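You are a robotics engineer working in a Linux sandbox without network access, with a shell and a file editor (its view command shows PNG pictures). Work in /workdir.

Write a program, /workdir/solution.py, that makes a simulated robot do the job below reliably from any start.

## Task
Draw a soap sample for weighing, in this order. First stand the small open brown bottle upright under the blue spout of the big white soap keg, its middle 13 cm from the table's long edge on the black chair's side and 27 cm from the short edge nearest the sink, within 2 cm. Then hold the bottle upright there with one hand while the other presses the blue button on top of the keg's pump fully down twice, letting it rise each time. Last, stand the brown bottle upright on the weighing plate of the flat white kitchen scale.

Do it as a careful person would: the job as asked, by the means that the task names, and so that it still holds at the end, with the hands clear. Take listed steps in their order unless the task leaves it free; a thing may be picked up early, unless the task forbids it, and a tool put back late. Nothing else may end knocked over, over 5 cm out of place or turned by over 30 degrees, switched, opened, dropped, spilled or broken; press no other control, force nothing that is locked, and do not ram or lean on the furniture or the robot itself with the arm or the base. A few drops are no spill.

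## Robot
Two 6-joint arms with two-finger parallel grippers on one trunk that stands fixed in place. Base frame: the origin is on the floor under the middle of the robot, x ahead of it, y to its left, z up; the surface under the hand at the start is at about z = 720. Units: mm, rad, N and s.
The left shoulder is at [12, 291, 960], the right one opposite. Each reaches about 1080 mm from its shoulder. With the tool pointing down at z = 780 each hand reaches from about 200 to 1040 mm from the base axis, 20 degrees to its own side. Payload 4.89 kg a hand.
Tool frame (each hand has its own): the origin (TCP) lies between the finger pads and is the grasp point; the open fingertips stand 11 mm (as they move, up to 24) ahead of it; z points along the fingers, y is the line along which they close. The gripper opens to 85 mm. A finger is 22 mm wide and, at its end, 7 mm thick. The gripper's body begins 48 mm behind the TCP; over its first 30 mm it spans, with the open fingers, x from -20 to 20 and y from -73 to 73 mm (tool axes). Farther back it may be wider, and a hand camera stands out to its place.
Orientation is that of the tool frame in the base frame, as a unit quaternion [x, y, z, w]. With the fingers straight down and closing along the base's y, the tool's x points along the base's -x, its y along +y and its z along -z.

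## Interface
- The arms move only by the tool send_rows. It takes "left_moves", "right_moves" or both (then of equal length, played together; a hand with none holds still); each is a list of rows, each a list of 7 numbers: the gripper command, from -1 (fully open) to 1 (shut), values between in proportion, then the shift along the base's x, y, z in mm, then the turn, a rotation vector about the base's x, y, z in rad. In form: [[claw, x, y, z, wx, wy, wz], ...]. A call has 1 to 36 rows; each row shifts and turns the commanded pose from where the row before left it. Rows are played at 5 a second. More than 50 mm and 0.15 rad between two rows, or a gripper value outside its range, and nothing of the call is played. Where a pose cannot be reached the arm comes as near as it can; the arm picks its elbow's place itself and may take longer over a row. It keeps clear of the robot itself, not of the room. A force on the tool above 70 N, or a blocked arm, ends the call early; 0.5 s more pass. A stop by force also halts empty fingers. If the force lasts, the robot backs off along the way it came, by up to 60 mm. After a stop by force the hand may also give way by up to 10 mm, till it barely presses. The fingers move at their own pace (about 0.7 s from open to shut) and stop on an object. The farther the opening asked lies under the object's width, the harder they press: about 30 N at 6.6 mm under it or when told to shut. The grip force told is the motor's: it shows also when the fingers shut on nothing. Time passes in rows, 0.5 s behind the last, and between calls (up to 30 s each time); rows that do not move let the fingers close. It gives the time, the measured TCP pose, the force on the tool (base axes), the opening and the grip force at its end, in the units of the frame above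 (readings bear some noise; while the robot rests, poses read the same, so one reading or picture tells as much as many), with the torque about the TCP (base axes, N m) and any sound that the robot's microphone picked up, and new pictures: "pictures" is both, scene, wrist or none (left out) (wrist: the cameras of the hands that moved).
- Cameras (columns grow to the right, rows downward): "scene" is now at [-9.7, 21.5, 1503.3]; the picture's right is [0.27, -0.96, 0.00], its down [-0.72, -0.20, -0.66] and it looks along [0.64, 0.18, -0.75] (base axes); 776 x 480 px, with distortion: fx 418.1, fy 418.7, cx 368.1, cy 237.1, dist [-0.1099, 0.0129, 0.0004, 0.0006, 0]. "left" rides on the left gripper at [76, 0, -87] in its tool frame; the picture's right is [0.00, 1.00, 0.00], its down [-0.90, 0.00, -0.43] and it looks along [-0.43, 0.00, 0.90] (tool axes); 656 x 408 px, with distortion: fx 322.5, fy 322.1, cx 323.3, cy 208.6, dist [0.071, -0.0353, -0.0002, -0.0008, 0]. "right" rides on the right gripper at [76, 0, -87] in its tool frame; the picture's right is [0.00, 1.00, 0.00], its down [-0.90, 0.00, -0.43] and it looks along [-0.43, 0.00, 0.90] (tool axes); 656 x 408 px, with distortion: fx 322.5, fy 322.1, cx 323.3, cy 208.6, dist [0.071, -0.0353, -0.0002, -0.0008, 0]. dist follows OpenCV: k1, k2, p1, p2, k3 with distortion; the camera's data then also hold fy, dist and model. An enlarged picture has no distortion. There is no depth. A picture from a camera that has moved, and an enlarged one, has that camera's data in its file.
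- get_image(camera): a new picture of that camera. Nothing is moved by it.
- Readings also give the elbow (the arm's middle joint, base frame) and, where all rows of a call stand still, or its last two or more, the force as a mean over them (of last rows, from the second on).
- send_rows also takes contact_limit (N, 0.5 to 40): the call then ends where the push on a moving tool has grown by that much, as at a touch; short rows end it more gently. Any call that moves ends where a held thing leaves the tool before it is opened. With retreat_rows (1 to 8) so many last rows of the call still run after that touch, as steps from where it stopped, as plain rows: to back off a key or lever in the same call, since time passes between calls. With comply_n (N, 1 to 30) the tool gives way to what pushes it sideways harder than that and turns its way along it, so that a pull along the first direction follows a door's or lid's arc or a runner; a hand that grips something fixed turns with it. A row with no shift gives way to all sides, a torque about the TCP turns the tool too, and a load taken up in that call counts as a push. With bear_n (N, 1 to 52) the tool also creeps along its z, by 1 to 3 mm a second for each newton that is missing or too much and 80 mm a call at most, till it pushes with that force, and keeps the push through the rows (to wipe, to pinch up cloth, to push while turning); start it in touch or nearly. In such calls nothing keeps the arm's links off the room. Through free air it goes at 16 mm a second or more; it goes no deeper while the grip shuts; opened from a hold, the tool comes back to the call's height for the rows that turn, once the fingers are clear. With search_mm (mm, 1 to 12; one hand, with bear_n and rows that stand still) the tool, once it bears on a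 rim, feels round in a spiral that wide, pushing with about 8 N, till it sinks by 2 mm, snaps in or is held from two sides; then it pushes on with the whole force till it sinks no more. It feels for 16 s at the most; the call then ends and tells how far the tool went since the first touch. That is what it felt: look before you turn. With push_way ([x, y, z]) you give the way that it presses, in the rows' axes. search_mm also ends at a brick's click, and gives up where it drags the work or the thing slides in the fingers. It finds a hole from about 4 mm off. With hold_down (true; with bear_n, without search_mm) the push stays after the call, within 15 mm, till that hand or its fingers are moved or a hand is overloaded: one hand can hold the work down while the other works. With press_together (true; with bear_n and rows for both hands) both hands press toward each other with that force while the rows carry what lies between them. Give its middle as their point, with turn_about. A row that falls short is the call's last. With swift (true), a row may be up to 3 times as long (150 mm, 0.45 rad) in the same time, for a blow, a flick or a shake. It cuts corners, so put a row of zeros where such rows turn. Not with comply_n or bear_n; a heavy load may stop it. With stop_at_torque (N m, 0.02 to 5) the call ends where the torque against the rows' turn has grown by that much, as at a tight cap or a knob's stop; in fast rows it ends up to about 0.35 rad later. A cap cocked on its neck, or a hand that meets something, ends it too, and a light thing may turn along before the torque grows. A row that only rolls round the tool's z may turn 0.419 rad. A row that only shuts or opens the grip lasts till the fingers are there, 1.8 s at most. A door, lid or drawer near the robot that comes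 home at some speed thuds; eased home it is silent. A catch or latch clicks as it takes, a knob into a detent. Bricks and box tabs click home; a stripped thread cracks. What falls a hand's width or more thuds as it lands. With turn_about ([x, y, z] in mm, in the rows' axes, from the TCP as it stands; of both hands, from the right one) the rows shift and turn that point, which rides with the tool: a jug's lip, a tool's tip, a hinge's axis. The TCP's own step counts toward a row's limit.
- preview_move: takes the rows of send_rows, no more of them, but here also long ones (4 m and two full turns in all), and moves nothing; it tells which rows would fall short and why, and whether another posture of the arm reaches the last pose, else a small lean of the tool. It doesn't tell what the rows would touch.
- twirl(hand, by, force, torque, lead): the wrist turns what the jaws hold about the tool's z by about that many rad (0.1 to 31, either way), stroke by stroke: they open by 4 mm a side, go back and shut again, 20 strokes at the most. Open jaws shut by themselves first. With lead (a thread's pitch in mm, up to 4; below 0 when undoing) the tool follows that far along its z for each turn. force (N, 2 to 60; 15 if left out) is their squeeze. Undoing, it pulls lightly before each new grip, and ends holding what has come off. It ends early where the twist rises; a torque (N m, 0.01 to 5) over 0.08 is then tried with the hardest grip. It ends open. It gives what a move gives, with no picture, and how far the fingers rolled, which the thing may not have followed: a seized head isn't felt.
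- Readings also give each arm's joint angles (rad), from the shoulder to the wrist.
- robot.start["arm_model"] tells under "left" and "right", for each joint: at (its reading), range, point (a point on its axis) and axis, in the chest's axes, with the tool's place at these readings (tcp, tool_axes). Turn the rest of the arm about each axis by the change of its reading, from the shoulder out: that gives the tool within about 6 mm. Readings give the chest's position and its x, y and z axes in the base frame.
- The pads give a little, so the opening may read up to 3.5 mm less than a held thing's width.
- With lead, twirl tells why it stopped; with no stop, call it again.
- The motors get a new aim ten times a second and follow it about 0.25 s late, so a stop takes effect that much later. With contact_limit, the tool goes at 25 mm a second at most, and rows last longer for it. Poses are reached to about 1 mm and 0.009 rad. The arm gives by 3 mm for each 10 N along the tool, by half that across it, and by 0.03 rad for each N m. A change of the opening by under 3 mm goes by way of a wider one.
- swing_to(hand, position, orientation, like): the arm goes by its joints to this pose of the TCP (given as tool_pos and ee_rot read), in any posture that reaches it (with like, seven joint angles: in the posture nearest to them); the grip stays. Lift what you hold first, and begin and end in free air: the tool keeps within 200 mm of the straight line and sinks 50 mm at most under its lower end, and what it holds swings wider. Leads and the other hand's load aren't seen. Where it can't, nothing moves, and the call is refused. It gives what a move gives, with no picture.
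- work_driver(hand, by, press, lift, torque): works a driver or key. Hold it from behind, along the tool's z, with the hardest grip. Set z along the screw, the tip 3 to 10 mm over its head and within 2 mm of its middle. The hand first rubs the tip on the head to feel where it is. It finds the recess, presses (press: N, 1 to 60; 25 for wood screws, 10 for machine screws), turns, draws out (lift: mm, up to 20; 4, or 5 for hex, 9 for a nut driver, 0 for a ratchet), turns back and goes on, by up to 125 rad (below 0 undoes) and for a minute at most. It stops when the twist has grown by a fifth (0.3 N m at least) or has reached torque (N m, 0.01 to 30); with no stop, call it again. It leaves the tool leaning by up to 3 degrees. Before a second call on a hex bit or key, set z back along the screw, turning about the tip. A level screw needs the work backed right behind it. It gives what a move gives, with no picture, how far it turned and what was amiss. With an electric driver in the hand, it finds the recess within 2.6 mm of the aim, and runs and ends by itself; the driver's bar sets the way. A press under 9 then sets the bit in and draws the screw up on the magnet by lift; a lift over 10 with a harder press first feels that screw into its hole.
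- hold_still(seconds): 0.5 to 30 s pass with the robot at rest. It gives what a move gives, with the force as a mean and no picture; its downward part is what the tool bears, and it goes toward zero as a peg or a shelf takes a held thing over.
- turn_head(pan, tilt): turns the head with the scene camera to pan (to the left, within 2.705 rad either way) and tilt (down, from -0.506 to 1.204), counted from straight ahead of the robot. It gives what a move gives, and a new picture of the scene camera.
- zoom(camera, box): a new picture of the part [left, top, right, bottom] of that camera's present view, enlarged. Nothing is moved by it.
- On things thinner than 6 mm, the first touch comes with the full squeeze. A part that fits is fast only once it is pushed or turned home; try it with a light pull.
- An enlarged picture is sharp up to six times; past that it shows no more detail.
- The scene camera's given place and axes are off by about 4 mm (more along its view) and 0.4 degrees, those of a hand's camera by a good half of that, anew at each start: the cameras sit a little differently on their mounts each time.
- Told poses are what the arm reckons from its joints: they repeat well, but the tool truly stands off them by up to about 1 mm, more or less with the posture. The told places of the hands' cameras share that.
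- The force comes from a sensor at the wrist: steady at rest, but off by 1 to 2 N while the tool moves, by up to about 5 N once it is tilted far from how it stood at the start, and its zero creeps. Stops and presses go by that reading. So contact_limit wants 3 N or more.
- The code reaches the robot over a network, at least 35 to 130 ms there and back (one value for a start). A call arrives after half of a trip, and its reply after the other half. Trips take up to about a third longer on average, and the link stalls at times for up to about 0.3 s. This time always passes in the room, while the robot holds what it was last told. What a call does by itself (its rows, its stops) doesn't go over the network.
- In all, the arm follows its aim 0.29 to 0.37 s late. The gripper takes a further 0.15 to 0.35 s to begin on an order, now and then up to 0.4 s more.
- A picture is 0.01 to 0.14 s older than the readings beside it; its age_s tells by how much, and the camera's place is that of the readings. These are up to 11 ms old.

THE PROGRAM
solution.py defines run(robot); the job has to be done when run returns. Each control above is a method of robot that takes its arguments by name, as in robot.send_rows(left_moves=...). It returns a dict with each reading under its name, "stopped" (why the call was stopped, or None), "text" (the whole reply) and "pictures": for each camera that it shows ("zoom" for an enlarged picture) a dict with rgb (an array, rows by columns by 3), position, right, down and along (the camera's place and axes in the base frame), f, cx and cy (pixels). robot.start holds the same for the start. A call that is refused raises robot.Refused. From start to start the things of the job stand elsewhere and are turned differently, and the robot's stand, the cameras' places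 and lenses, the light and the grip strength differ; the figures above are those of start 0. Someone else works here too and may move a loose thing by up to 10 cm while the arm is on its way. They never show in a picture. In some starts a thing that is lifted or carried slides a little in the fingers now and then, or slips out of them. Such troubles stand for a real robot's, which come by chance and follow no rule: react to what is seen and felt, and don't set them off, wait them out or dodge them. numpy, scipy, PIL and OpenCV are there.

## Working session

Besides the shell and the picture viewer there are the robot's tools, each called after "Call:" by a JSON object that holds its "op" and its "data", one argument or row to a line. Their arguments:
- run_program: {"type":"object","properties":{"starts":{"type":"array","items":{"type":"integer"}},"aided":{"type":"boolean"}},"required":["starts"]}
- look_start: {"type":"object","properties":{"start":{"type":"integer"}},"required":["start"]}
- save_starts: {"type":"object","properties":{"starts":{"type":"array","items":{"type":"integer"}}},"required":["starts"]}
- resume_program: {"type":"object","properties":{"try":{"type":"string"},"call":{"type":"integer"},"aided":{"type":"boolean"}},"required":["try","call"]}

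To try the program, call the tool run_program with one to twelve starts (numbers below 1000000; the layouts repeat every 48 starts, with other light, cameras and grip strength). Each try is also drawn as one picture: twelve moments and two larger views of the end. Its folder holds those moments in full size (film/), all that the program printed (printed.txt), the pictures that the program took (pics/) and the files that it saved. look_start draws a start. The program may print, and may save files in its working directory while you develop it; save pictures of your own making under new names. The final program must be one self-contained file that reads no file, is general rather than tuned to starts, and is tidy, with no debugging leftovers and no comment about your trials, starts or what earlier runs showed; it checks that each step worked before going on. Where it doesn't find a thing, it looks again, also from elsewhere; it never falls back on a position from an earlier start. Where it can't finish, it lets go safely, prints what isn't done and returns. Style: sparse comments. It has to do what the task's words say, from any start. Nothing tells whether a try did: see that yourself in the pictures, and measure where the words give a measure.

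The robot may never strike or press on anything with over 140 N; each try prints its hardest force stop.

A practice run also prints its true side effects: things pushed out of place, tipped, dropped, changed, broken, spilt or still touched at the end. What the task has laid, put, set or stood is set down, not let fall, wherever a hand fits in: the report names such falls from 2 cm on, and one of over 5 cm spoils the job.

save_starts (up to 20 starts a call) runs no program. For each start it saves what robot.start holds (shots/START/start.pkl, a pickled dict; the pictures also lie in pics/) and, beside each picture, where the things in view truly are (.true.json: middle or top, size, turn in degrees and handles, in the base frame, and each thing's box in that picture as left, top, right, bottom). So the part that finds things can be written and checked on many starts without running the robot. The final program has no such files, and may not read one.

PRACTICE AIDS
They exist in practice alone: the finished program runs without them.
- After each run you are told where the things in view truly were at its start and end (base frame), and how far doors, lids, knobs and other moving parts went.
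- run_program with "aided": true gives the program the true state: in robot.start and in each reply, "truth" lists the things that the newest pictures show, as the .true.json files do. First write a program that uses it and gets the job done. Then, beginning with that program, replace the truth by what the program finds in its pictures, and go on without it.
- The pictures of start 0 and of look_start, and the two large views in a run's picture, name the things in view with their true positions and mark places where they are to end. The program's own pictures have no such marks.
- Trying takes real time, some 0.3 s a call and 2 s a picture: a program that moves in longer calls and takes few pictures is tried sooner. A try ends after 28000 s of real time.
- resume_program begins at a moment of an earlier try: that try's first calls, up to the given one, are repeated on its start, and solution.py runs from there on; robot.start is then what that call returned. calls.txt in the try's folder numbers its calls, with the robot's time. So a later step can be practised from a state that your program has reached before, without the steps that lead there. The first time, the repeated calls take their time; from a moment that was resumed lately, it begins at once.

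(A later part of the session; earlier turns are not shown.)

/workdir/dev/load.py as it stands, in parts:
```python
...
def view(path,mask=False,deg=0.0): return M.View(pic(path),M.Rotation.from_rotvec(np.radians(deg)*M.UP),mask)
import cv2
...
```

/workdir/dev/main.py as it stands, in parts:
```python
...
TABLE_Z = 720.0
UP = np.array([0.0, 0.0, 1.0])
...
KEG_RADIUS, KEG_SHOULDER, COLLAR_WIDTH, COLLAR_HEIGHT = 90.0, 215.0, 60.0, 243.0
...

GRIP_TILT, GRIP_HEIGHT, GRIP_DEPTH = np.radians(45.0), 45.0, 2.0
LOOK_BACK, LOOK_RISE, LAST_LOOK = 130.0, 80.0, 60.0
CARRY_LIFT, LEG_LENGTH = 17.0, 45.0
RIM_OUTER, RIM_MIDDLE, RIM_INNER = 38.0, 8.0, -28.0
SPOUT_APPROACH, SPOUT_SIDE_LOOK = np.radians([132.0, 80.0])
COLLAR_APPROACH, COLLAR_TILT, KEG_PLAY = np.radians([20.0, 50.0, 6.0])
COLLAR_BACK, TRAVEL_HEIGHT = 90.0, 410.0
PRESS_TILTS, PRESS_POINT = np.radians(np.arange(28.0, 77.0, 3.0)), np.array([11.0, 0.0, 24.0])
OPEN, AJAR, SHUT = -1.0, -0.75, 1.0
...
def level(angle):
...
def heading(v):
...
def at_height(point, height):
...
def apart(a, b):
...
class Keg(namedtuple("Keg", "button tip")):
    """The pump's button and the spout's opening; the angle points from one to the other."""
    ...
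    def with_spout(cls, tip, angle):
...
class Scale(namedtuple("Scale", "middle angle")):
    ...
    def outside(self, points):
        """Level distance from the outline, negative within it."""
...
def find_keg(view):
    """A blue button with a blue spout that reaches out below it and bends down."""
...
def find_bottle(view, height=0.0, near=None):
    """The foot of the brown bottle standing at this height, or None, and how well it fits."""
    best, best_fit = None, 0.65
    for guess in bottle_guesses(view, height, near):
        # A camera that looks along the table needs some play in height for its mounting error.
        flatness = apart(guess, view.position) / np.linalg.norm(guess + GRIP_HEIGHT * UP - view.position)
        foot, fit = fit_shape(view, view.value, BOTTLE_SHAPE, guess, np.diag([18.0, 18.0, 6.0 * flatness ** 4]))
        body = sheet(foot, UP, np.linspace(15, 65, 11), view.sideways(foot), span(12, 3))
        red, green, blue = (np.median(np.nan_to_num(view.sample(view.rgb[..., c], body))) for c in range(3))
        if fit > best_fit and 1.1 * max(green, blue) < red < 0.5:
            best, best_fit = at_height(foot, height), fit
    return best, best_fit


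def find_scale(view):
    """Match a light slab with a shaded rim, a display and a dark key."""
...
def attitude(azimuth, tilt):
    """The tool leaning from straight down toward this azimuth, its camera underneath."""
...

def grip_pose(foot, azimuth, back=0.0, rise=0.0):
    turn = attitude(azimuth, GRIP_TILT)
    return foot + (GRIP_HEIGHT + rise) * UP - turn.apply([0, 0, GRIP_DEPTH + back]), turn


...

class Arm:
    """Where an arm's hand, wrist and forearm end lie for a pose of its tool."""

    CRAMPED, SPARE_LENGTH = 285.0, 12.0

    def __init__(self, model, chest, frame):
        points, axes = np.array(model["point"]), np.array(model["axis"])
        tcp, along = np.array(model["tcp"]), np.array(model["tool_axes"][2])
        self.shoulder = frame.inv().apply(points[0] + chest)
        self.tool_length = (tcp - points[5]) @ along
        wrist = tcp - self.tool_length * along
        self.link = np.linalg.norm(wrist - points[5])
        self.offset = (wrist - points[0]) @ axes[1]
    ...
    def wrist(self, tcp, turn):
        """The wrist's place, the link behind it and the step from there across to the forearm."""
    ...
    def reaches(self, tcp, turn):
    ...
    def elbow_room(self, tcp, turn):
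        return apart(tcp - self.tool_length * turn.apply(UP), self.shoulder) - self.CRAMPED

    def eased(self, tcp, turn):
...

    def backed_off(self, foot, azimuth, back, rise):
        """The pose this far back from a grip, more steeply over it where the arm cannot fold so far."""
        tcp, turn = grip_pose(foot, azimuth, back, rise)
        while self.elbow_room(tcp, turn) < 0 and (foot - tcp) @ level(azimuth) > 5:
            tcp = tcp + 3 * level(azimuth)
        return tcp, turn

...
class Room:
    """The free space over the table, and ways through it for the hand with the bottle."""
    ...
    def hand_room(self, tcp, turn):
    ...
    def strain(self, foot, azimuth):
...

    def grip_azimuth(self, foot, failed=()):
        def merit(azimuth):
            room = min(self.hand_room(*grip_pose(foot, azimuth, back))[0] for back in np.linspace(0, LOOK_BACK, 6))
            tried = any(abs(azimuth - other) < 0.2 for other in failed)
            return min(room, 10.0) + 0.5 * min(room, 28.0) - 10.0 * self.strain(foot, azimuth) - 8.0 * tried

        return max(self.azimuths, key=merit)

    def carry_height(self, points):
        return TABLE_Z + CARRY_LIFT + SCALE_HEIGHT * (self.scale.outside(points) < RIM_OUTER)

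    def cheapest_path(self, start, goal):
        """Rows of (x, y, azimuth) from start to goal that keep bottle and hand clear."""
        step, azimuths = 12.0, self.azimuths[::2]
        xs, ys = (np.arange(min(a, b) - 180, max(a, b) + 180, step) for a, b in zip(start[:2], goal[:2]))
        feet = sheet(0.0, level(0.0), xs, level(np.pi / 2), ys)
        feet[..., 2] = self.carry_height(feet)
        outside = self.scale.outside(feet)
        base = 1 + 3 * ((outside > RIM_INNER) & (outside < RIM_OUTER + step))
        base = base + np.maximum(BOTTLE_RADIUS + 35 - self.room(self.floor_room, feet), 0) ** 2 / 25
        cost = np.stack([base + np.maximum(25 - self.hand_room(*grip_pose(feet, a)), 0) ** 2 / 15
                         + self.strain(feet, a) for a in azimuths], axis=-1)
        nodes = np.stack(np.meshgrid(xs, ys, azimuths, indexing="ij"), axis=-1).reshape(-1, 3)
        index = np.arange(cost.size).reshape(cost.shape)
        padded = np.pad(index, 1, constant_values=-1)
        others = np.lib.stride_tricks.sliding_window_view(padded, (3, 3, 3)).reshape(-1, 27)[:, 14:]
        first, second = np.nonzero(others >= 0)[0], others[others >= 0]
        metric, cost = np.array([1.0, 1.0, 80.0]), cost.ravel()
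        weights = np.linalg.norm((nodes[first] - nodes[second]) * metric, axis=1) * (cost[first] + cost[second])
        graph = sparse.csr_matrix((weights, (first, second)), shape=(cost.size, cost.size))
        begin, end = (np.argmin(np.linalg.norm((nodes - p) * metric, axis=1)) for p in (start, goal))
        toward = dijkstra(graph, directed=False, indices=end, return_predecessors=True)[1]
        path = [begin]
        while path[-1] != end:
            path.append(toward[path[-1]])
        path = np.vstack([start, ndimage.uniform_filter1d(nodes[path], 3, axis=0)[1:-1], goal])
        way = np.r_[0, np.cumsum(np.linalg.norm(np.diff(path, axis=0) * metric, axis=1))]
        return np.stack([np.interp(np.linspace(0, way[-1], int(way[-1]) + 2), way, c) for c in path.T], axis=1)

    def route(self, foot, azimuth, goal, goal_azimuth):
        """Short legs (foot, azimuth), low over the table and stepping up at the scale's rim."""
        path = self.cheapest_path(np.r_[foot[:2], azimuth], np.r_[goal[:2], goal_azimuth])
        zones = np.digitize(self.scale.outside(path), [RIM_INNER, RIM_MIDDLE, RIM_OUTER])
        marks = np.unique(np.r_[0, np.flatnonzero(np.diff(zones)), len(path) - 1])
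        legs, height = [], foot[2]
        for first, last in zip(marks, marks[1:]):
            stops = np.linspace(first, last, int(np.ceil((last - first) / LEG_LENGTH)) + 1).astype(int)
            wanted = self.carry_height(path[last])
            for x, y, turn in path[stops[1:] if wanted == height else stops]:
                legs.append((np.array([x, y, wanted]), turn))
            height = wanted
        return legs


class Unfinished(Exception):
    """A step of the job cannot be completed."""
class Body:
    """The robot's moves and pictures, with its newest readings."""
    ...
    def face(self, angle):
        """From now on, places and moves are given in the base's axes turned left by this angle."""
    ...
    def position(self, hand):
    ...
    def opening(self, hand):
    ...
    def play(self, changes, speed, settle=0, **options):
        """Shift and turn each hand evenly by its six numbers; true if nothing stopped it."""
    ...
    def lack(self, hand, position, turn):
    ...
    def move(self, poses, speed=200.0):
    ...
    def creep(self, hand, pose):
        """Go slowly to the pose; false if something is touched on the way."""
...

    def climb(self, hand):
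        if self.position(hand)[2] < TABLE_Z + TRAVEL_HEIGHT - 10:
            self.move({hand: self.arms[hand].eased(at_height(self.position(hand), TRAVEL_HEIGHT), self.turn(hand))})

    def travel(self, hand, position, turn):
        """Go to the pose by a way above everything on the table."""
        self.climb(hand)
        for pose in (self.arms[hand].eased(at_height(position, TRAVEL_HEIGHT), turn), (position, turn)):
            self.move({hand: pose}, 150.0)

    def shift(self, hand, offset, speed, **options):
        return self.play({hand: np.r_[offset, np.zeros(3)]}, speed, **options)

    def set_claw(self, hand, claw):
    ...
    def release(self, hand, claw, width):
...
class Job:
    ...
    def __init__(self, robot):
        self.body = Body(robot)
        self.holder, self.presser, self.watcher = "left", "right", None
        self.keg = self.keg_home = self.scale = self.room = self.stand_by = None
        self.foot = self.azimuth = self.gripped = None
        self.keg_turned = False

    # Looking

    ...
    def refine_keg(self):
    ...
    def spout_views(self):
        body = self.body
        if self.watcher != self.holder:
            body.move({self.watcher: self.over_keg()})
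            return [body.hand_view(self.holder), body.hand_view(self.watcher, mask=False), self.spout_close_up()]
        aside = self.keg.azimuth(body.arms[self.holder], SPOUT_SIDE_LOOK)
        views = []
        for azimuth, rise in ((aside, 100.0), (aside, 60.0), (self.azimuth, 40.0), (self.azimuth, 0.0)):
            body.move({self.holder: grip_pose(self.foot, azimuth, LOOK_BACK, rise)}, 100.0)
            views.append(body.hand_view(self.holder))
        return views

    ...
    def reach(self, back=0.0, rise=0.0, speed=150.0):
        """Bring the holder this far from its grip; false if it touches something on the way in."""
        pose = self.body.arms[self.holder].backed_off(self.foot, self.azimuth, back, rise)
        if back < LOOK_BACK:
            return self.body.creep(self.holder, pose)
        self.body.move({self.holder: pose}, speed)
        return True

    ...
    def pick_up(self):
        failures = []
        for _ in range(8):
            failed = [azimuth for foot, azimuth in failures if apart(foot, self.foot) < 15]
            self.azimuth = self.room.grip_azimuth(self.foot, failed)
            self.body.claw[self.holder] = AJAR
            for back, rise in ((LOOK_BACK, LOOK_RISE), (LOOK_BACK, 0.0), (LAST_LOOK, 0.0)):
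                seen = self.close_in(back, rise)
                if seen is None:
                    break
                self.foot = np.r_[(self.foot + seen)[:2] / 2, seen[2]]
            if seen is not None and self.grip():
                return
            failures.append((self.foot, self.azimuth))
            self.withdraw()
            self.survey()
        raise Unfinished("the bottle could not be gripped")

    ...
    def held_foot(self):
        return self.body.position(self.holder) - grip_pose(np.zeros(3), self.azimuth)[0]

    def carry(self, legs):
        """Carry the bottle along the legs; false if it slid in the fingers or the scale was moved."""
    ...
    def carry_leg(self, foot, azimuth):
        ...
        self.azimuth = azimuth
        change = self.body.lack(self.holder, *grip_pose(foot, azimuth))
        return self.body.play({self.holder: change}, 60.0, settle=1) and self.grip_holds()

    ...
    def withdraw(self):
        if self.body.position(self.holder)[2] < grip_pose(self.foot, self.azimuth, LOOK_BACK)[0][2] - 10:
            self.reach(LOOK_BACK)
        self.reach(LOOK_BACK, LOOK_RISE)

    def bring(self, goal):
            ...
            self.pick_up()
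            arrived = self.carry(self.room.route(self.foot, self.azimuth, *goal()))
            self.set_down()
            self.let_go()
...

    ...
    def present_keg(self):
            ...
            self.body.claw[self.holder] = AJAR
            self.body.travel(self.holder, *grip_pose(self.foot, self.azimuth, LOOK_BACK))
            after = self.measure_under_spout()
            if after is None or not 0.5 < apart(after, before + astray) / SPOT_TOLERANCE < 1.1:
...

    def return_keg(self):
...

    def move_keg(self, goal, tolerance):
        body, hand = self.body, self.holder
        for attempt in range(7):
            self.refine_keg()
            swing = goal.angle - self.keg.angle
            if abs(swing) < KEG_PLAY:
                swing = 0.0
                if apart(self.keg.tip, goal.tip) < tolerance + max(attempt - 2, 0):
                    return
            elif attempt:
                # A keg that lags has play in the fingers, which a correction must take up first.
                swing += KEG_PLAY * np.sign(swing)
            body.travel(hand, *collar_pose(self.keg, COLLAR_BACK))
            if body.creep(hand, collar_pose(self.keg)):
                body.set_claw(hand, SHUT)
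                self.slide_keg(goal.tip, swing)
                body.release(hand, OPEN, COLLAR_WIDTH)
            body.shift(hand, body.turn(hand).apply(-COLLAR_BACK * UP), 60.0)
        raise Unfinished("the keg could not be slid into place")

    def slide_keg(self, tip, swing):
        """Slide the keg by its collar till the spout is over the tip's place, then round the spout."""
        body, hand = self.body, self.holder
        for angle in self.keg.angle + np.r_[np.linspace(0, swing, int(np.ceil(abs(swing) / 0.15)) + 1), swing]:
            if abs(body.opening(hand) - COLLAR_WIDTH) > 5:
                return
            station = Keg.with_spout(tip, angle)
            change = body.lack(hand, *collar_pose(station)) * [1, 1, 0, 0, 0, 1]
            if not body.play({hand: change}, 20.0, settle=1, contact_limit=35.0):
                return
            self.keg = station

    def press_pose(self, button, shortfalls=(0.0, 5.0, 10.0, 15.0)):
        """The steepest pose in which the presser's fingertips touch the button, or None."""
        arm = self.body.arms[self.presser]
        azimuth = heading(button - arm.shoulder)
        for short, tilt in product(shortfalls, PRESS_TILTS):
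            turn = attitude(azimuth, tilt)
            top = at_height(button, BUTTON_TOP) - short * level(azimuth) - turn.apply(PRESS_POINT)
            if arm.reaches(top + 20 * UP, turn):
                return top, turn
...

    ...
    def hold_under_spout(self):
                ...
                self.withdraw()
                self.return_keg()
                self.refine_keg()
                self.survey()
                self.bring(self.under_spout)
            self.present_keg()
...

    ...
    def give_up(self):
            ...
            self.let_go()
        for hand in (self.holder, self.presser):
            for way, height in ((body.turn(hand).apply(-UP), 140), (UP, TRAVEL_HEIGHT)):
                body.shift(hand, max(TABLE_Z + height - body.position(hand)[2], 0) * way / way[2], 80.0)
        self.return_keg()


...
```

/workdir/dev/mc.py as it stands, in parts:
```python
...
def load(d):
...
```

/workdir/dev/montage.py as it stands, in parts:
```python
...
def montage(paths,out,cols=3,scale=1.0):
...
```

View /workdir/runs/035_start38/film.png

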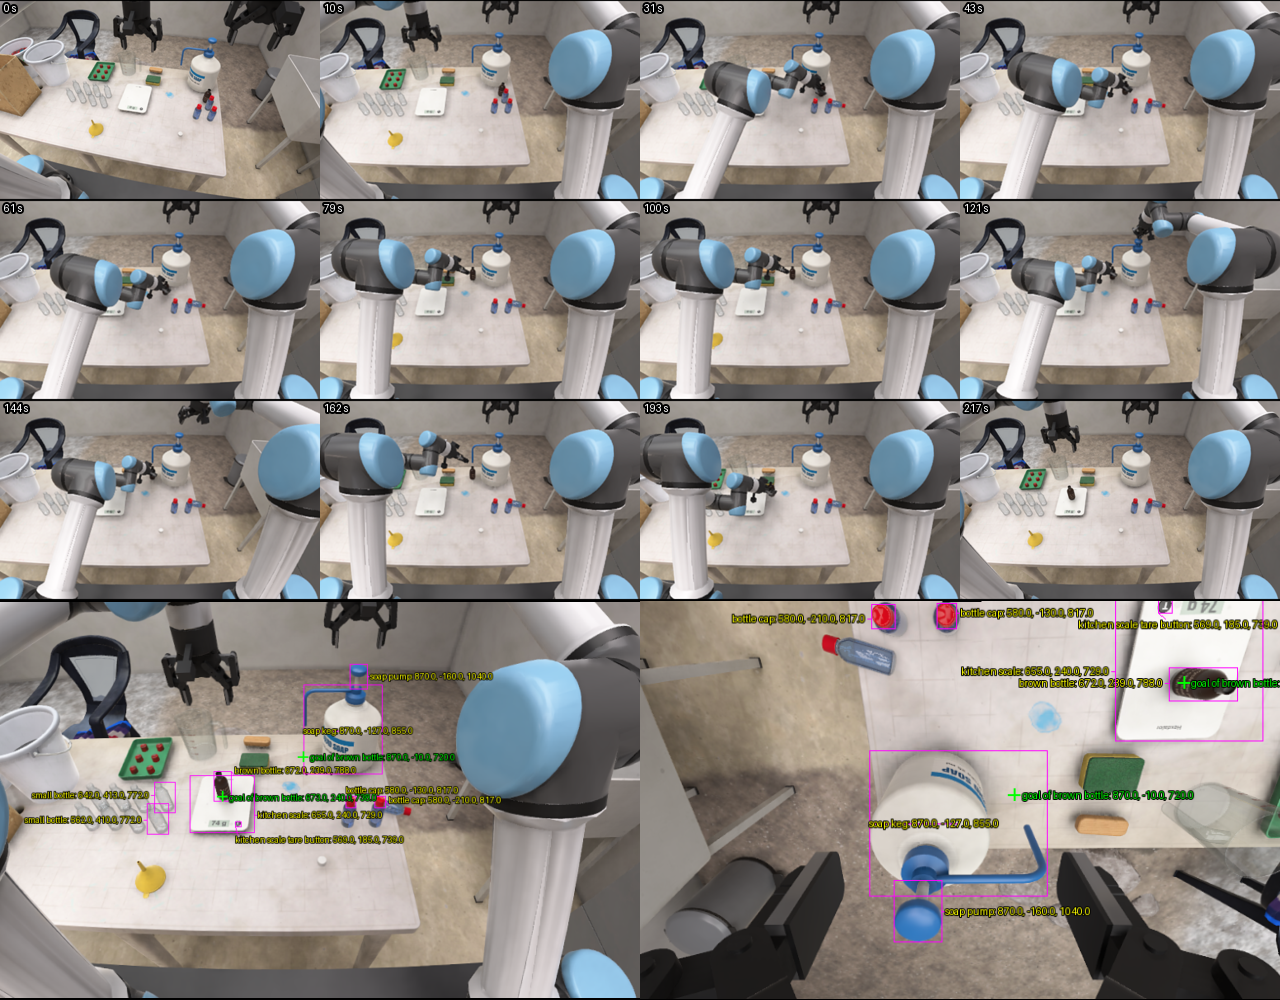

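View /workdir/runs/035_start39/film.png

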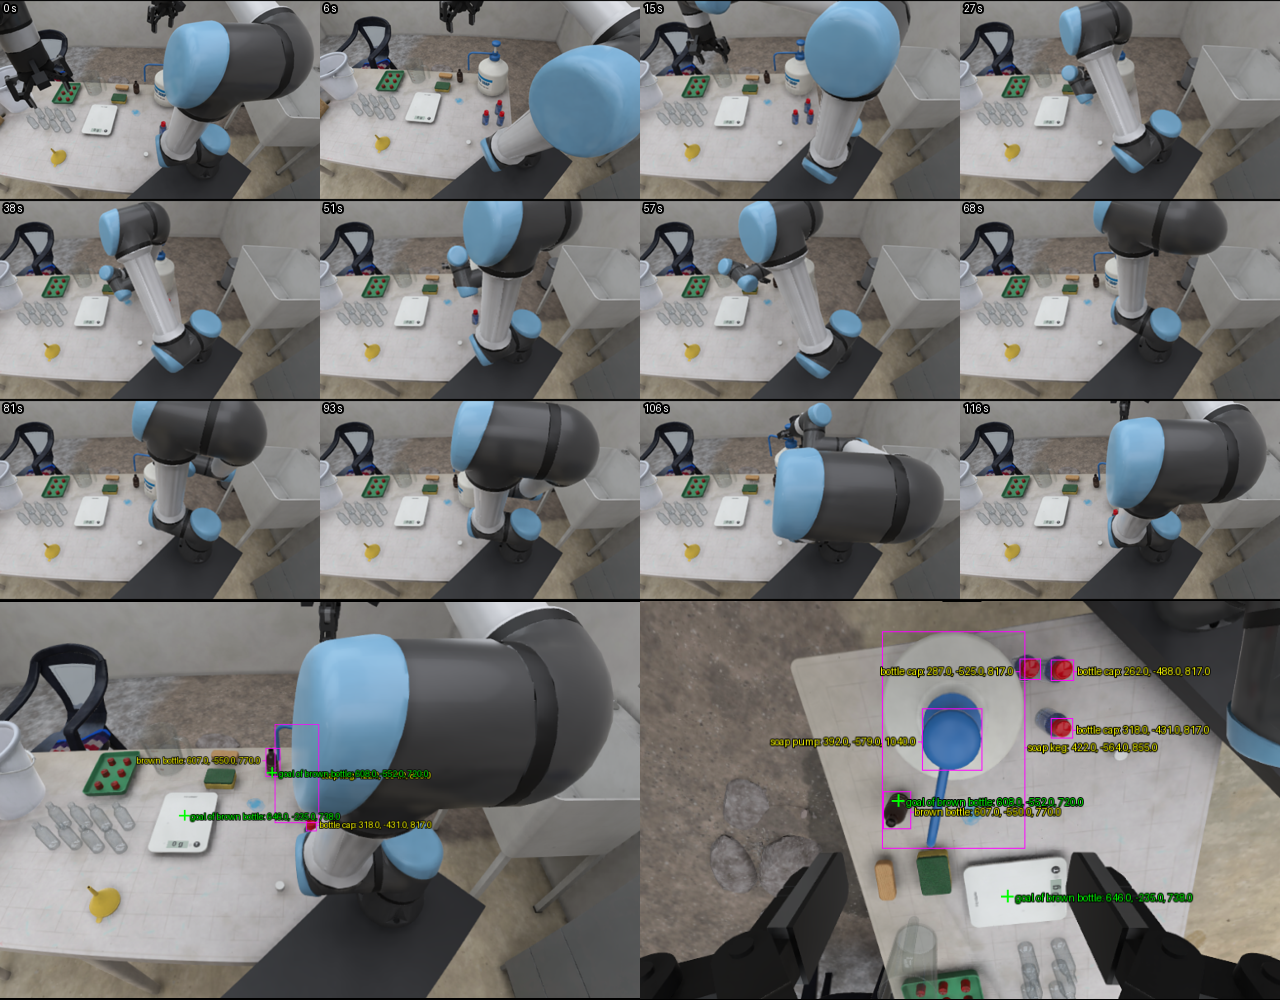

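```bash
cd /workdir; cat dev/main.py dev/trace.py > solution.py; python3 - <<'E'
import sys,glob,os
sys.path.insert(0,'/workdir/dev')
from load import *
fs=[f for f in sorted(glob.glob('runs/035_start38/pics/*_left.png')) if view(f).position[2]<880][:3]
fs=[sorted(glob.glob('runs/035_start38/pics/*_right.png'))[2]]+fs
print([(f,view(f).position) for f in fs])
os.system('python3 dev/montage.py dev/m1.png 2 1 '+' '.join(fs))
E
```

```text
[('runs/035_start38/pics/009_right.png', array([ 623.4, -123.3, 1288.1])), ('runs/035_start38/pics/016_left.png', array([687.7,  15.4, 866.4])), ('runs/035_start38/pics/019_left.png', array([693.2, -33.5, 815.8])), ('runs/035_start38/pics/023_left.png', array([698.6, -78.1, 773.9]))]
```

View /workdir/dev/m1.png

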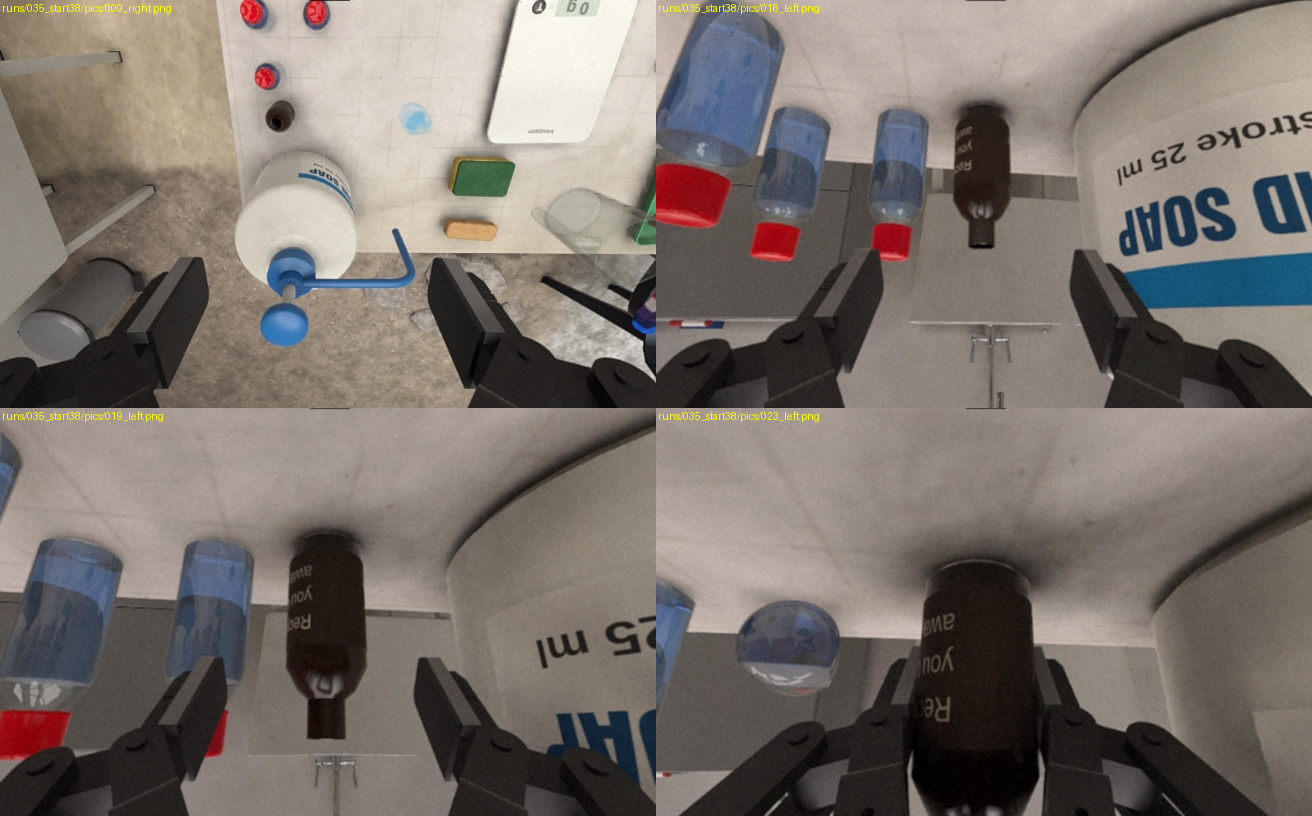

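Call:
{"op": "run_program", "data": {
  "starts": [39]
}}

```text
start 39: the program ran to its end; ended at 118 s after 72 calls; force stops 0; side effects: soap keg was pushed out of place; soap keg was dropped, not set down; picture: runs/036_start39/film.png
truly, at the start (base frame, mm): brown bottle middle [680.0, -532.0, 770.0], turned -88.0 degrees; filling spot top [608.0, -552.0, 720.0], turned 135.0 degrees; soap pump middle [502.0, -658.0, 1040.0], slid to -0.0 (shut 0.0, open 40.0); kitchen scale pan top [646.0, -235.0, 738.0], turned -135.0 degrees; soap keg middle [526.0, -634.0, 855.0], turned 135.0 degrees; bottle cap middle [322.0, -534.0, 817.0], turned 135.0 degrees
truly, at the end (base frame, mm): brown bottle middle [608.0, -551.0, 770.0], turned -121.0 degrees; filling spot top [608.0, -552.0, 720.0], turned 135.0 degrees; soap pump middle [441.0, -572.0, 1040.0], slid to -0.0 (shut 0.0, open 40.0); kitchen scale pan top [646.0, -235.0, 738.0], turned -135.0 degrees; soap keg middle [471.0, -556.0, 855.0], turned 118.0 degrees; bottle cap middle [321.0, -534.0, 817.0], turned 135.0 degrees; bottle cap middle [318.0, -431.0, 817.0], turned 135.0 degrees; bottle cap middle [262.0, -488.0, 817.0], turned 135.0 degrees
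truly, parts that move: soap pump slides from 0 (shut) to 40 (open) mm: -0 at the start, -0 to -0 on the way, -0 at the end; kitchen scale tare button slides from 0 (shut) to 2 (open) mm: -0 at the start, -0 to -0 on the way, -0 at the end
Not done: stand the bottle under the spout; press the pump twice; stand the bottle on the scale (a pose is out of reach).
Not done either: clearing up (a pose is out of reach).
```

```bash
cd /workdir; grep "look_around" runs/036_start39/trace.txt | cut -c1-200; awk '$1>60' runs/036_start39/trace.txt | grep -v find_keg | sed -E 's/ scale.*//; s/ +/ /g; s/play -> //' | cut -c1-170; grep "press_pose" runs/036_start39/trace.txt
```

```text
7.8  look_around -> None keg([ 823.4 -109.7 1046. ],[823.4  40.3 855. ]) scale([607.5 290.  738. ],0.02) footNone frame -45.36
60.5 True R[ 749.2 108.4 1130.5] w74.5 g0.1 F[0.1, 0.4, -1.0] 
63.5 True R[ 650.5 -64.3 1200.4] w85.3 g0.0 F[0.2, 0.0, -0.3] 
63.5 refine_keg -> None keg([ 819.5 -103.6 1046. ],[817.6 46.4 855. ])
67.4 True R[ 796.4 -169.7 1129.9] w85.3 g0.1 F[-0.9, 0.0, 0.9] 
69.2 True R[ 796.8 -168.8 1020.9] w85.3 g0.0 F[-1.1, -0.5, 1.0] 
74.0 True R[ 818.9 -102.5 963.8] w85.3 g0.1 F[-1.1, -0.7, 1.1] 
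76.5 True R[ 819.8 -102.9 964.3] w59.8 g32.9 F[-7.4, 1.4, 4.5] 
77.7 True R[ 819.6 -102.6 964.2] w59.8 g33.0 F[6.5, -4.3, 0.0] 
79.9 True R[ 801.4 -104.3 964.1] w59.8 g32.7 F[5.3, -11.0, 0.6] 
82.3 True R[778.4 -98.9 963.9] w59.8 g32.2 F[-1.3, -11.8, 0.5] 
84.4 True R[757.9 -90.3 964.2] w59.8 g32.0 F[0.0, -11.2, 0.1] 
86.6 True R[738.2 -81. 964.2] w59.8 g32.7 F[-3.7, -11.0, 0.2] 
88.8 True R[722. -68.3 964.1] w59.8 g32.6 F[2.6, -10.5, -0.1] 
90.0 True R[720.6 -67.6 964.1] w59.8 g32.3 F[-3.5, -10.6, 0.3] 
91.0 True R[720.3 -66.7 964.3] w59.8 g32.1 F[-2.8, -7.8, 0.0] 
92.0 True R[720. -66.3 964.2] w59.8 g32.4 F[0.9, -9.0, -0.5] 
93.0 True R[720. -65.9 963.8] w59.8 g32.6 F[-8.4, -0.6, 2.4] 
94.0 True R[719.8 -65.7 963.8] w59.8 g32.4 F[-1.9, -0.9, -0.2] 
95.0 True R[719.6 -65.7 963.7] w59.8 g32.1 F[-1.8, -4.7, 0.0] 
96.9 True R[719.3 -65.5 963.9] w59.0 g32.2 F[-2.5, -3.4, 0.0] 
98.9 True R[719.2 -65.5 963.8] w59.0 g32.0 F[-5.0, 2.9, -0.2] 
98.9 slide_keg -> None
100.9 True R[719.2 -65.5 964. ] w85.0 g0.1 F[-1.2, 0.1, 0.0] 
101.9 True R[719.2 -65.5 964. ] w85.0 g0.1 F[-1.1, 0.4, -0.1] 
103.9 True R[ 764.2 -43. 1118.5] w85.0 g0.0 F[-3.8, 1.4, -46.0] 
105.8 True R[ 764.5 -42.9 1118.7] w85.0 g0.1 F[-2.4, 0.7, -45.8] 
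106.9 True R[ 764.5 -42.7 1118.4] w85.0 g0.1 F[-2.0, 0.6, -45.3] 
107.8 True R[ 764.4 -42.4 1129.9] w85.0 g0.0 F[-1.5, 0.2, -46.4] 
109.8 True L[ 31.9 572.8 1250.1] w85.3 g0.0 F[-0.4, -0.3, -0.2] 
110.8 True L[ 31.9 572.8 1250.1] w85.3 g0.0 F[-0.1, -0.1, -0.3] 
111.9 True L[ 31.3 573.6 1250.4] w85.3 g0.0 F[0.0, -0.1, -0.8] 
115.3 True R[ 686.1 -109.5 1211.3] w85.0 g0.0 F[0.2, -0.2, -0.3] 
117.5 True R[ 686.1 -109.4 1211.1] w85.0 g0.1 F[0.2, -0.3, -0.4] 
48.6    press_pose -> None
48.6    press_pose -> ([ 666.8   66.5 1081.2],R-16/31)
```

```bash
cd /workdir; cat > dev/probe2.py <<'E'


def run(robot):
    import re
    np.set_printoptions(precision=0, suppress=True, linewidth=200)
    b = Body(robot); b.face(np.radians(-45.36)); h = "right"; arm = b.arms[h]
    def preview(poses):
        p, t, rows = b.position(h), b.turn(h), []
        for q, u in poses:
            c = np.r_[q - p, (u * t.inv()).as_rotvec()]
            rows.append([-1.0, *b.frame.apply(c.reshape(2, 3)).ravel().tolist()]); p, t = q, u
        return robot.preview_move(right_moves=rows)["text"]
    print(preview([(np.array([682, -104, 1200.]), attitude(np.radians(81), 0))])[:600])
    out = level(np.radians(30.0))
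    for tilt, off in ((50, 0), (50, -50), (50, -90), (0, 60), (0, -60), (0, 0)):
        turn = attitude(np.radians(30.0 + off), np.radians(tilt)); line = []
        for height in (220, 300, 400, 460, 520, 565, 660, 720, 780):
            at = lambda d: (at_height(arm.shoulder + d * out, height) + arm.tool_length * turn.apply(UP), turn)
            ds = np.arange(440, 150, -10.0)
            text = preview([(at_height(arm.shoulder + 600 * out, 450), b.turn(h)), (at_height(arm.shoulder + 650 * out, 450), turn), at(500)] + [at(d) for d in ds])
            m = re.search(r"rows? (\d+)", text)
            line.append(f"{height}:{470 - 10 * (int(m.group(1)) - 1) + 10 if m else None}")
        print(tilt, off, " ".join(line))
    print(text[:500])
E
cat dev/main.py dev/probe2.py > solution.py
```

```text
(no output)
```

Call:
{"op": "resume_program", "data": {
  "try": "036_start39",
  "call": 72
}}

```text
start 39: the program ran to its end; ended at 123 s after 55 calls; force stops 0; side effects: soap keg was pushed out of place; soap keg was dropped, not set down; picture: runs/037_start39/film.png
truly, at the start (base frame, mm): brown bottle middle [680.0, -532.0, 770.0], turned -88.0 degrees; filling spot top [608.0, -552.0, 720.0], turned 135.0 degrees; soap pump middle [502.0, -658.0, 1040.0], slid to -0.0 (shut 0.0, open 40.0); kitchen scale pan top [646.0, -235.0, 738.0], turned -135.0 degrees; soap keg middle [526.0, -634.0, 855.0], turned 135.0 degrees; bottle cap middle [322.0, -534.0, 817.0], turned 135.0 degrees
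truly, at the end (base frame, mm): brown bottle middle [608.0, -551.0, 770.0], turned -121.0 degrees; filling spot top [608.0, -552.0, 720.0], turned 135.0 degrees; soap pump middle [441.0, -572.0, 1040.0], slid to -0.0 (shut 0.0, open 40.0); kitchen scale pan top [646.0, -235.0, 738.0], turned -135.0 degrees; soap keg middle [471.0, -556.0, 855.0], turned 118.0 degrees; bottle cap middle [321.0, -534.0, 817.0], turned 135.0 degrees; bottle cap middle [318.0, -431.0, 817.0], turned 135.0 degrees; bottle cap middle [262.0, -488.0, 817.0], turned 135.0 degrees
truly, parts that move: soap pump slides from 0 (shut) to 40 (open) mm: -0 at the start, -0 to -0 on the way, -0 at the end; kitchen scale tare button slides from 0 (shut) to 2 (open) mm: -0 at the start, -0 to -0 on the way, -0 at the end
every row is in reach
50 0 220:270 300:260 400:240 460:180 520:180 565:190 660:180 720:None 780:None
50 -50 220:270 300:250 400:240 460:190 520:180 565:180 660:170 720:None 780:None
50 -90 220:280 300:270 400:240 460:180 520:180 565:180 660:180 720:None 780:None
0 60 220:290 300:270 400:210 460:210 520:190 565:190 660:180 720:None 780:None
0 -60 220:290 300:270 400:220 460:200 520:190 565:190 660:180 720:None 780:None
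0 0 220:290 300:270 400:200 460:190 520:190 565:190 660:180 720:None 780:None
every row is in reach
```

```bash
cd /workdir; sed -i 's/for tilt, off in (.*):/for tilt, off in ((50, 30), (50, 0), (50, -25), (50, -50), (50, -80), (46, 0), (46, -40)):/; s/for height in (.*):/for height in (380, 398, 410, 420, 430, 440, 456):/; s/np.arange(440, 150, -10.0)/np.arange(300, 160, -5.0)/; s/470 - 10 \* (int(m.group(1)) - 1) + 10/300 - 5 * (int(m.group(1)) - 4) + 5/' dev/probe2.py; cat dev/main.py dev/probe2.py > solution.py
```

```text
(no output)
```

Call:
{"op": "resume_program", "data": {
  "try": "036_start39",
  "call": 72
}}

```text
start 39: the program ran to its end; ended at 123 s after 50 calls; force stops 0; side effects: soap keg was pushed out of place; soap keg was dropped, not set down; picture: runs/038_start39/film.png
truly, at the start (base frame, mm): brown bottle middle [680.0, -532.0, 770.0], turned -88.0 degrees; filling spot top [608.0, -552.0, 720.0], turned 135.0 degrees; soap pump middle [502.0, -658.0, 1040.0], slid to -0.0 (shut 0.0, open 40.0); kitchen scale pan top [646.0, -235.0, 738.0], turned -135.0 degrees; soap keg middle [526.0, -634.0, 855.0], turned 135.0 degrees; bottle cap middle [322.0, -534.0, 817.0], turned 135.0 degrees
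truly, at the end (base frame, mm): brown bottle middle [608.0, -551.0, 770.0], turned -121.0 degrees; filling spot top [608.0, -552.0, 720.0], turned 135.0 degrees; soap pump middle [441.0, -572.0, 1040.0], slid to -0.0 (shut 0.0, open 40.0); kitchen scale pan top [646.0, -235.0, 738.0], turned -135.0 degrees; soap keg middle [471.0, -556.0, 855.0], turned 118.0 degrees; bottle cap middle [321.0, -534.0, 817.0], turned 135.0 degrees; bottle cap middle [318.0, -431.0, 817.0], turned 135.0 degrees; bottle cap middle [262.0, -488.0, 817.0], turned 135.0 degrees
truly, parts that move: soap pump slides from 0 (shut) to 40 (open) mm: -0 at the start, -0 to -0 on the way, -0 at the end
every row is in reach
50 30 380:245 398:235 410:220 420:205 430:190 440:190 456:190
50 0 380:245 398:240 410:230 420:220 430:215 440:205 456:180
50 -25 380:245 398:235 410:230 420:220 430:215 440:205 456:190
50 -50 380:245 398:235 410:230 420:220 430:215 440:205 456:190
50 -80 380:250 398:235 410:230 420:220 430:215 440:205 456:185
46 0 380:250 398:240 410:230 420:220 430:215 440:200 456:180
46 -40 380:245 398:235 410:230 420:220 430:215 440:205 456:185
right hand would fall short: row 28, 29, 30, 31 (row 28: the arm would meet the robot's body; short by 6.0 mm and 0.0 rad; no clear posture reaches the last pose from here; it does with the tool turned by [-0.105, 0.157, -0.192] rad about the base axes)
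```

```bash
cd /workdir; python3 - <<'E'
s=open('dev/main.py').read()
def rep(a,b,n=1):
    global s
    assert s.count(a)==n,(a,s.count(a))
    s=s.replace(a,b)
def between(a,b,new):
    global s
    i=s.index(a); j=s.index(b,i); s=s[:i]+new+s[j:]
rep('''GRIP_TILT, GRIP_HEIGHT, GRIP_DEPTH = np.radians(45.0), 45.0, 2.0
''','''SIDE_TILT, TOP_TILT = np.radians([45.0, 12.0])
GRIP_HEIGHTS, GRIP_DEPTH = {SIDE_TILT: 45.0, TOP_TILT: 62.0}, 2.0
''')
rep('guess + GRIP_HEIGHT * UP - view.position','guess + 45.0 * UP - view.position')
rep('''COLLAR_APPROACH, COLLAR_TILT, KEG_PLAY = np.radians([20.0, 50.0, 6.0])
''','''COLLAR_APPROACHES = np.radians(np.arange(20.0, 91.0, 5.0))
COLLAR_TILT, COLLAR_WAY_IN, KEG_PLAY = np.radians([50.0, 40.0, 6.0])
''')
between('def grip_pose(','class Arm:','''def grip_pose(foot, azimuth, tilt=SIDE_TILT, back=0.0, rise=0.0):
    turn = attitude(azimuth, tilt)
    return foot + (GRIP_HEIGHTS[tilt] + rise) * UP - turn.apply([0, 0, GRIP_DEPTH + back]), turn


def collar_pose(keg, approach, back=0.0):
    way_in, turn = (attitude(keg.angle - approach, tilt) for tilt in (COLLAR_WAY_IN, COLLAR_TILT))
    return at_height(keg.button, COLLAR_HEIGHT) - back * way_in.apply(UP), turn


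''')
rep('''    CRAMPED, SPARE_LENGTH = 285.0, 12.0
''','''    SPARE_LENGTH = 12.0
    # How near the wrist can come to the shoulder's axis, by its height.
    CRAMPED = [260.0, 398.0, 460.0], [285.0, 249.0, 210.0]
''')
rep('''        return apart(tcp - self.tool_length * turn.apply(UP), self.shoulder) - self.CRAMPED
''','''        wrist = tcp - self.tool_length * turn.apply(UP)
        return apart(wrist, self.shoulder) - np.interp(wrist[..., 2] - TABLE_Z, *self.CRAMPED)
''')
rep('def backed_off(self, foot, azimuth, back, rise):','def backed_off(self, foot, azimuth, tilt, back, rise):')
rep('tcp, turn = grip_pose(foot, azimuth, back, rise)','tcp, turn = grip_pose(foot, azimuth, tilt, back, rise)')
between('    def grip_azimuth(','    def carry_height(','''    def grip_room(self, foot, azimuth, tilt):
        return min(self.hand_room(*grip_pose(foot, azimuth, tilt, back))[0] for back in np.linspace(0, LOOK_BACK, 6))

    def grip_azimuth(self, foot, tilt=SIDE_TILT, failed=()):
        def merit(azimuth):
            room = self.grip_room(foot, azimuth, tilt)
            tried = any(abs(azimuth - other) < 0.2 for other in failed)
            return 2.0 * min(room, 10.0) + 0.5 * min(room, 28.0) - 10.0 * self.strain(foot, azimuth) - 8.0 * tried

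        return max(self.azimuths, key=merit)

    def best_grip(self, foot, failed=(), wanted=8.0):
        """Azimuth and tilt of a grip from the side, or from above where that has less than the wanted room."""
        grips = [(self.grip_azimuth(foot, tilt, failed), tilt) for tilt in (SIDE_TILT, TOP_TILT)]
        return max(grips, key=lambda grip: min(self.grip_room(foot, *grip), wanted))

    def is_open(self, foot):
        return self.scale.outside(foot) > RIM_OUTER and self.grip_room(foot, self.grip_azimuth(foot), SIDE_TILT) > 16

''')
rep('def best_grip(self, foot, failed=(), wanted=8.0):','def best_grip(self, foot, failed):')
rep('or from above where that has less than the wanted room.','or from above where the bottle is hemmed in.')
rep('min(self.grip_room(foot, *grip), wanted))','min(self.grip_room(foot, *grip), 8.0))')
rep('def cheapest_path(self, start, goal):','def cheapest_path(self, start, goal, tilt):')
rep('self.hand_room(*grip_pose(feet, a)), 0)','self.hand_room(*grip_pose(feet, a, tilt)), 0)')
rep('def route(self, foot, azimuth, goal, goal_azimuth):','def route(self, foot, azimuth, tilt, goal, goal_azimuth):')
rep('np.r_[goal[:2], goal_azimuth])','np.r_[goal[:2], goal_azimuth], tilt)')
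between('    def climb(self, hand):','    def shift(self','''    def climb(self, hand):
        rise = TABLE_Z + TRAVEL_HEIGHT - self.position(hand)[2]
        if rise > 10 and not self.shift(hand, rise * UP, 25.0, contact_limit=10.0):
            raise Unfinished(f"the {hand} hand is caught on something")

    def travel(self, hand, position, turn):
        """Go to the pose by a way above everything on the table."""
        self.climb(hand)
        for place in (at_height(position, TRAVEL_HEIGHT), position):
            self.move({hand: (place, turn)}, 150.0)

''')
rep('''        self.keg_turned = False

    # Looking''','''        self.tilt, self.keg_turned = SIDE_TILT, False

    # Looking''')
rep('grip_pose(self.foot, azimuth, LOOK_BACK, rise)}, 100.0)','grip_pose(self.foot, azimuth, SIDE_TILT, LOOK_BACK, rise)}, 100.0)')
rep('backed_off(self.foot, self.azimuth, back, rise)','backed_off(self.foot, self.azimuth, self.tilt, back, rise)')
rep('''            self.azimuth = self.room.grip_azimuth(self.foot, failed)
''','''            self.azimuth, self.tilt = self.room.best_grip(self.foot, failed)
            if self.room.grip_room(self.foot, self.azimuth, self.tilt) < -3:
                raise Unfinished("the hand has no room beside the bottle")
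''')
rep('grip_pose(np.zeros(3), self.azimuth)[0]','grip_pose(np.zeros(3), self.azimuth, self.tilt)[0]')
rep('*grip_pose(foot, azimuth))\n        return self.body.play','*grip_pose(foot, azimuth, self.tilt))\n        return self.body.play')
rep('''        if self.body.position(self.holder)[2] < grip_pose(self.foot, self.azimuth, LOOK_BACK)[0][2] - 10:
''','''        if self.body.position(self.holder)[2] < grip_pose(self.foot, self.azimuth, self.tilt, LOOK_BACK)[0][2] - 10:
''')
rep('''            arrived = self.carry(self.room.route(self.foot, self.azimuth, *goal()))
''','''            legs = self.room.route(self.foot, self.azimuth, self.tilt, *goal())
            if self.tilt == TOP_TILT:
                # Held from above, the bottle only goes as far as the first open place.
                legs = legs[:next((n for n, (foot, _) in enumerate(legs, 1) if self.room.is_open(foot)), 2)]
            arrived = self.carry(legs) and self.tilt == SIDE_TILT
''')
rep('*grip_pose(self.foot, self.azimuth, LOOK_BACK))\n            after','*grip_pose(self.foot, self.azimuth, SIDE_TILT, LOOK_BACK))\n            after')
between('    def move_keg(self','    def press_pose(self','''    def move_keg(self, goal, tolerance):
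        """Slide the keg till its spout is in the goal's place, then round the spout; look, and correct."""
        for attempt in range(8):
            self.refine_keg()
            swing = goal.angle - self.keg.angle
            if abs(swing) < KEG_PLAY:
                swing = 0.0
                if apart(self.keg.tip, goal.tip) < tolerance + max(attempt - 2, 0):
                    return
            elif attempt:
                # A keg that lags has play in the fingers, which a correction must take up first.
                swing += KEG_PLAY * np.sign(swing)
            turns = np.r_[np.linspace(0, swing, int(np.ceil(abs(swing) / 0.15)) + 1), swing]
            self.slide_keg([Keg.with_spout(goal.tip, self.keg.angle + turn) for turn in turns])
        raise Unfinished("the keg could not be slid into place")

    def slide_keg(self, stations):
        """Take the keg by its collar and slide it through the stations, as far as it follows."""
        body, hand, arm = self.body, self.holder, self.body.arms[self.holder]
        for approach in COLLAR_APPROACHES:
            poses = [collar_pose(keg, approach) for keg in (self.keg, *stations)]
            if all(arm.elbow_room(*pose) > 0 and arm.reaches(*pose) for pose in poses):
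                break
        else:
            raise Unfinished("the arm has no room to slide the keg")
        body.travel(hand, *collar_pose(self.keg, approach, COLLAR_BACK))
        if body.creep(hand, poses[0]):
            body.set_claw(hand, SHUT)
            for station, pose in zip(stations, poses[1:]):
                change = body.lack(hand, *pose) * [1, 1, 0, 0, 0, 1]
                if (abs(body.opening(hand) - COLLAR_WIDTH) > 5
                        or not body.play({hand: change}, 20.0, settle=1, contact_limit=35.0)
                        or apart(body.position(hand), pose[0]) > 12):
                    break
                self.keg = station
            body.release(hand, OPEN, COLLAR_WIDTH)
        way_in = attitude(heading(body.turn(hand).apply(UP)), COLLAR_WAY_IN).apply(UP)
        body.move({hand: (body.position(hand) - COLLAR_BACK * way_in, body.turn(hand))}, 60.0)

''')
between('''        for hand in (self.holder, self.presser):
            for way, height''','        self.return_keg()\n\n\ndef run','''        for hand in (self.holder, self.presser):
            way = body.turn(hand).apply(-UP)
            body.shift(hand, max(TABLE_Z + 140 - body.position(hand)[2], 0) * way / way[2], 80.0)
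            body.climb(hand)
''')
open('dev/main.py','w').write(s)
E
grep -n "grip_pose(\|GRIP_TILT\|GRIP_HEIGHT\b" dev/main.py | cut -c1-150; awk 'length>120{print FILENAME": "FNR": "length}' dev/main.py
cat > dev/test_room.py <<'E'
import glob,os,sys,pickle
sys.path.insert(0,'/workdir/dev')
from load import *
from multiprocessing import Pool
st=pickle.load(open('/workdir/shots/22/start.pkl','rb'))
def one(d):
    n=int(d.split('start')[1]); deg={22:-45,29:45,39:-45}.get(n%48,0)
    ps=[p for p in sorted(glob.glob(d+'/pics/*.png')) if '/000' not in p]
    hs=[view(p,True,deg) for p in ps if 'left' in p or 'right' in p and int(p.split('/')[-1][:3])<20][:3] if 0 else [view(p,i>0,deg) for i,p in enumerate([p for p in ps if 'left' in p or 'right' in p][:3])]
    head=view([p for p in ps if 'scene' in p][-1],False,deg)
    keg=M.find_keg(hs[0]); scale=M.find_scale(hs[2]) or M.find_scale(hs[1])
    if not keg or not scale: return f'{n} no keg/scale'
    foot=max((M.find_bottle(v) for v in hs[1:]),key=lambda r:r[1])[0]
    arm=M.Arm(st['arm_model']['right' if deg<0 else 'left'],st['chest position'],M.Rotation.from_rotvec(np.radians(deg)*M.UP))
    room=M.Room(hs[1:]+[head],keg,scale,arm,deg!=0)
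    o=[(np.degrees(a),room.grip_room(foot,a,t)) for t in (M.SIDE_TILT,M.TOP_TILT) for a in [room.grip_azimuth(foot,t)]]
    F=M.at_height(keg.tip,0)
    return f'L{n%48} {(foot-keg.tip)[:2].round()} side {o[0][0]:.0f}/{o[0][1]:.0f} top {o[1][0]:.0f}/{o[1][1]:.0f} atF {room.grip_room(F,*room.best_grip(F,())):.0f}' if o[0][1]<24 else f'L{n%48} ok'
ds={}
for d in sorted(glob.glob('runs/0*_start*')):
    if int(d[5:8]) in (8,9,10,13,16,31,34,35): ds[int(d.split('start')[1])%48]=d
with Pool(6) as p: r=p.map(one,[ds[k] for k in sorted(ds)])
print(' '.join(x[:-3] for x in r if x.endswith('ok'))); print('\n'.join(x for x in r if not x.endswith('ok')))
E
python3 dev/test_room.py
```

```text
384:def grip_pose(foot, azimuth, tilt=SIDE_TILT, back=0.0, rise=0.0):
435:        tcp, turn = grip_pose(foot, azimuth, tilt, back, rise)
488:        return min(self.hand_room(*grip_pose(foot, azimuth, tilt, back))[0] for back in np.linspace(0, LOOK_BACK, 6))
518:        cost = np.stack([base + np.maximum(25 - self.hand_room(*grip_pose(feet, a, tilt)), 0) ** 2 / 15
685:        if not self.body.arms[self.holder].reaches(*grip_pose(*self.under_spout())):
787:            body.move({self.holder: grip_pose(self.foot, azimuth, SIDE_TILT, LOOK_BACK, rise)}, 100.0)
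865:        return self.body.position(self.holder) - grip_pose(np.zeros(3), self.azimuth, self.tilt)[0]
883:        change = self.body.lack(self.holder, *grip_pose(foot, azimuth, self.tilt))
907:        if self.body.position(self.holder)[2] < grip_pose(self.foot, self.azimuth, self.tilt, LOOK_BACK)[0][2] - 10:
954:            self.body.travel(self.holder, *grip_pose(self.foot, self.azimuth, SIDE_TILT, LOOK_BACK))multiprocessing.pool.RemoteTraceback: 
"""
Traceback (most recent call last):
  File "/workdir/dev/test_room.py", line 16, in one
    o=[(np.degrees(a),room.grip_room(foot,a,t)) for t in (M.SIDE_TILT,M.TOP_TILT) for a in [room.grip_azimuth(foot,t)]]
                                                                                            ~~~~~~~~~~~~~~~~~^^^^^^^^
  File "/workdir/dev/main.py", line 496, in grip_azimuth
    return max(self.azimuths, key=merit)
  File "/workdir/dev/main.py", line 492, in merit
    room = self.grip_room(foot, azimuth, tilt)
  File "/workdir/dev/main.py", line 488, in grip_room
    return min(self.hand_room(*grip_pose(foot, azimuth, tilt, back))[0] for back in np.linspace(0, LOOK_BACK, 6))
  File "/workdir/dev/main.py", line 488, in <genexpr>
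    return min(self.hand_room(*grip_pose(foot, azimuth, tilt, back))[0] for back in np.linspace(0, LOOK_BACK, 6))
                               ~~~~~~~~~^^^^^^^^^^^^^^^^^^^^^^^^^^^
  File "/workdir/dev/main.py", line 386, in grip_pose
    return foot + (GRIP_HEIGHTS[tilt] + rise) * UP - turn.apply([0, 0, GRIP_DEPTH + back]), turn
           ~~~~~^~~~~~~~~~~~~~~~~~~~~~~~~~~~~~~~~~
TypeError: unsupported operand type(s) for +: 'NoneType' and 'float'
"""

The above exception was the direct cause of the following exception:

Traceback (most recent call last):
  File "/workdir/dev/test_room.py", line 22, in <module>
    with Pool(6) as p: r=p.map(one,[ds[k] for k in sorted(ds)])
                         ~~~~~^^^^^^^^^^^^^^^^^^^^^^^^^^^^^^^^^
TypeError: unsupported operand type(s) for +: 'NoneType' and 'float'
```

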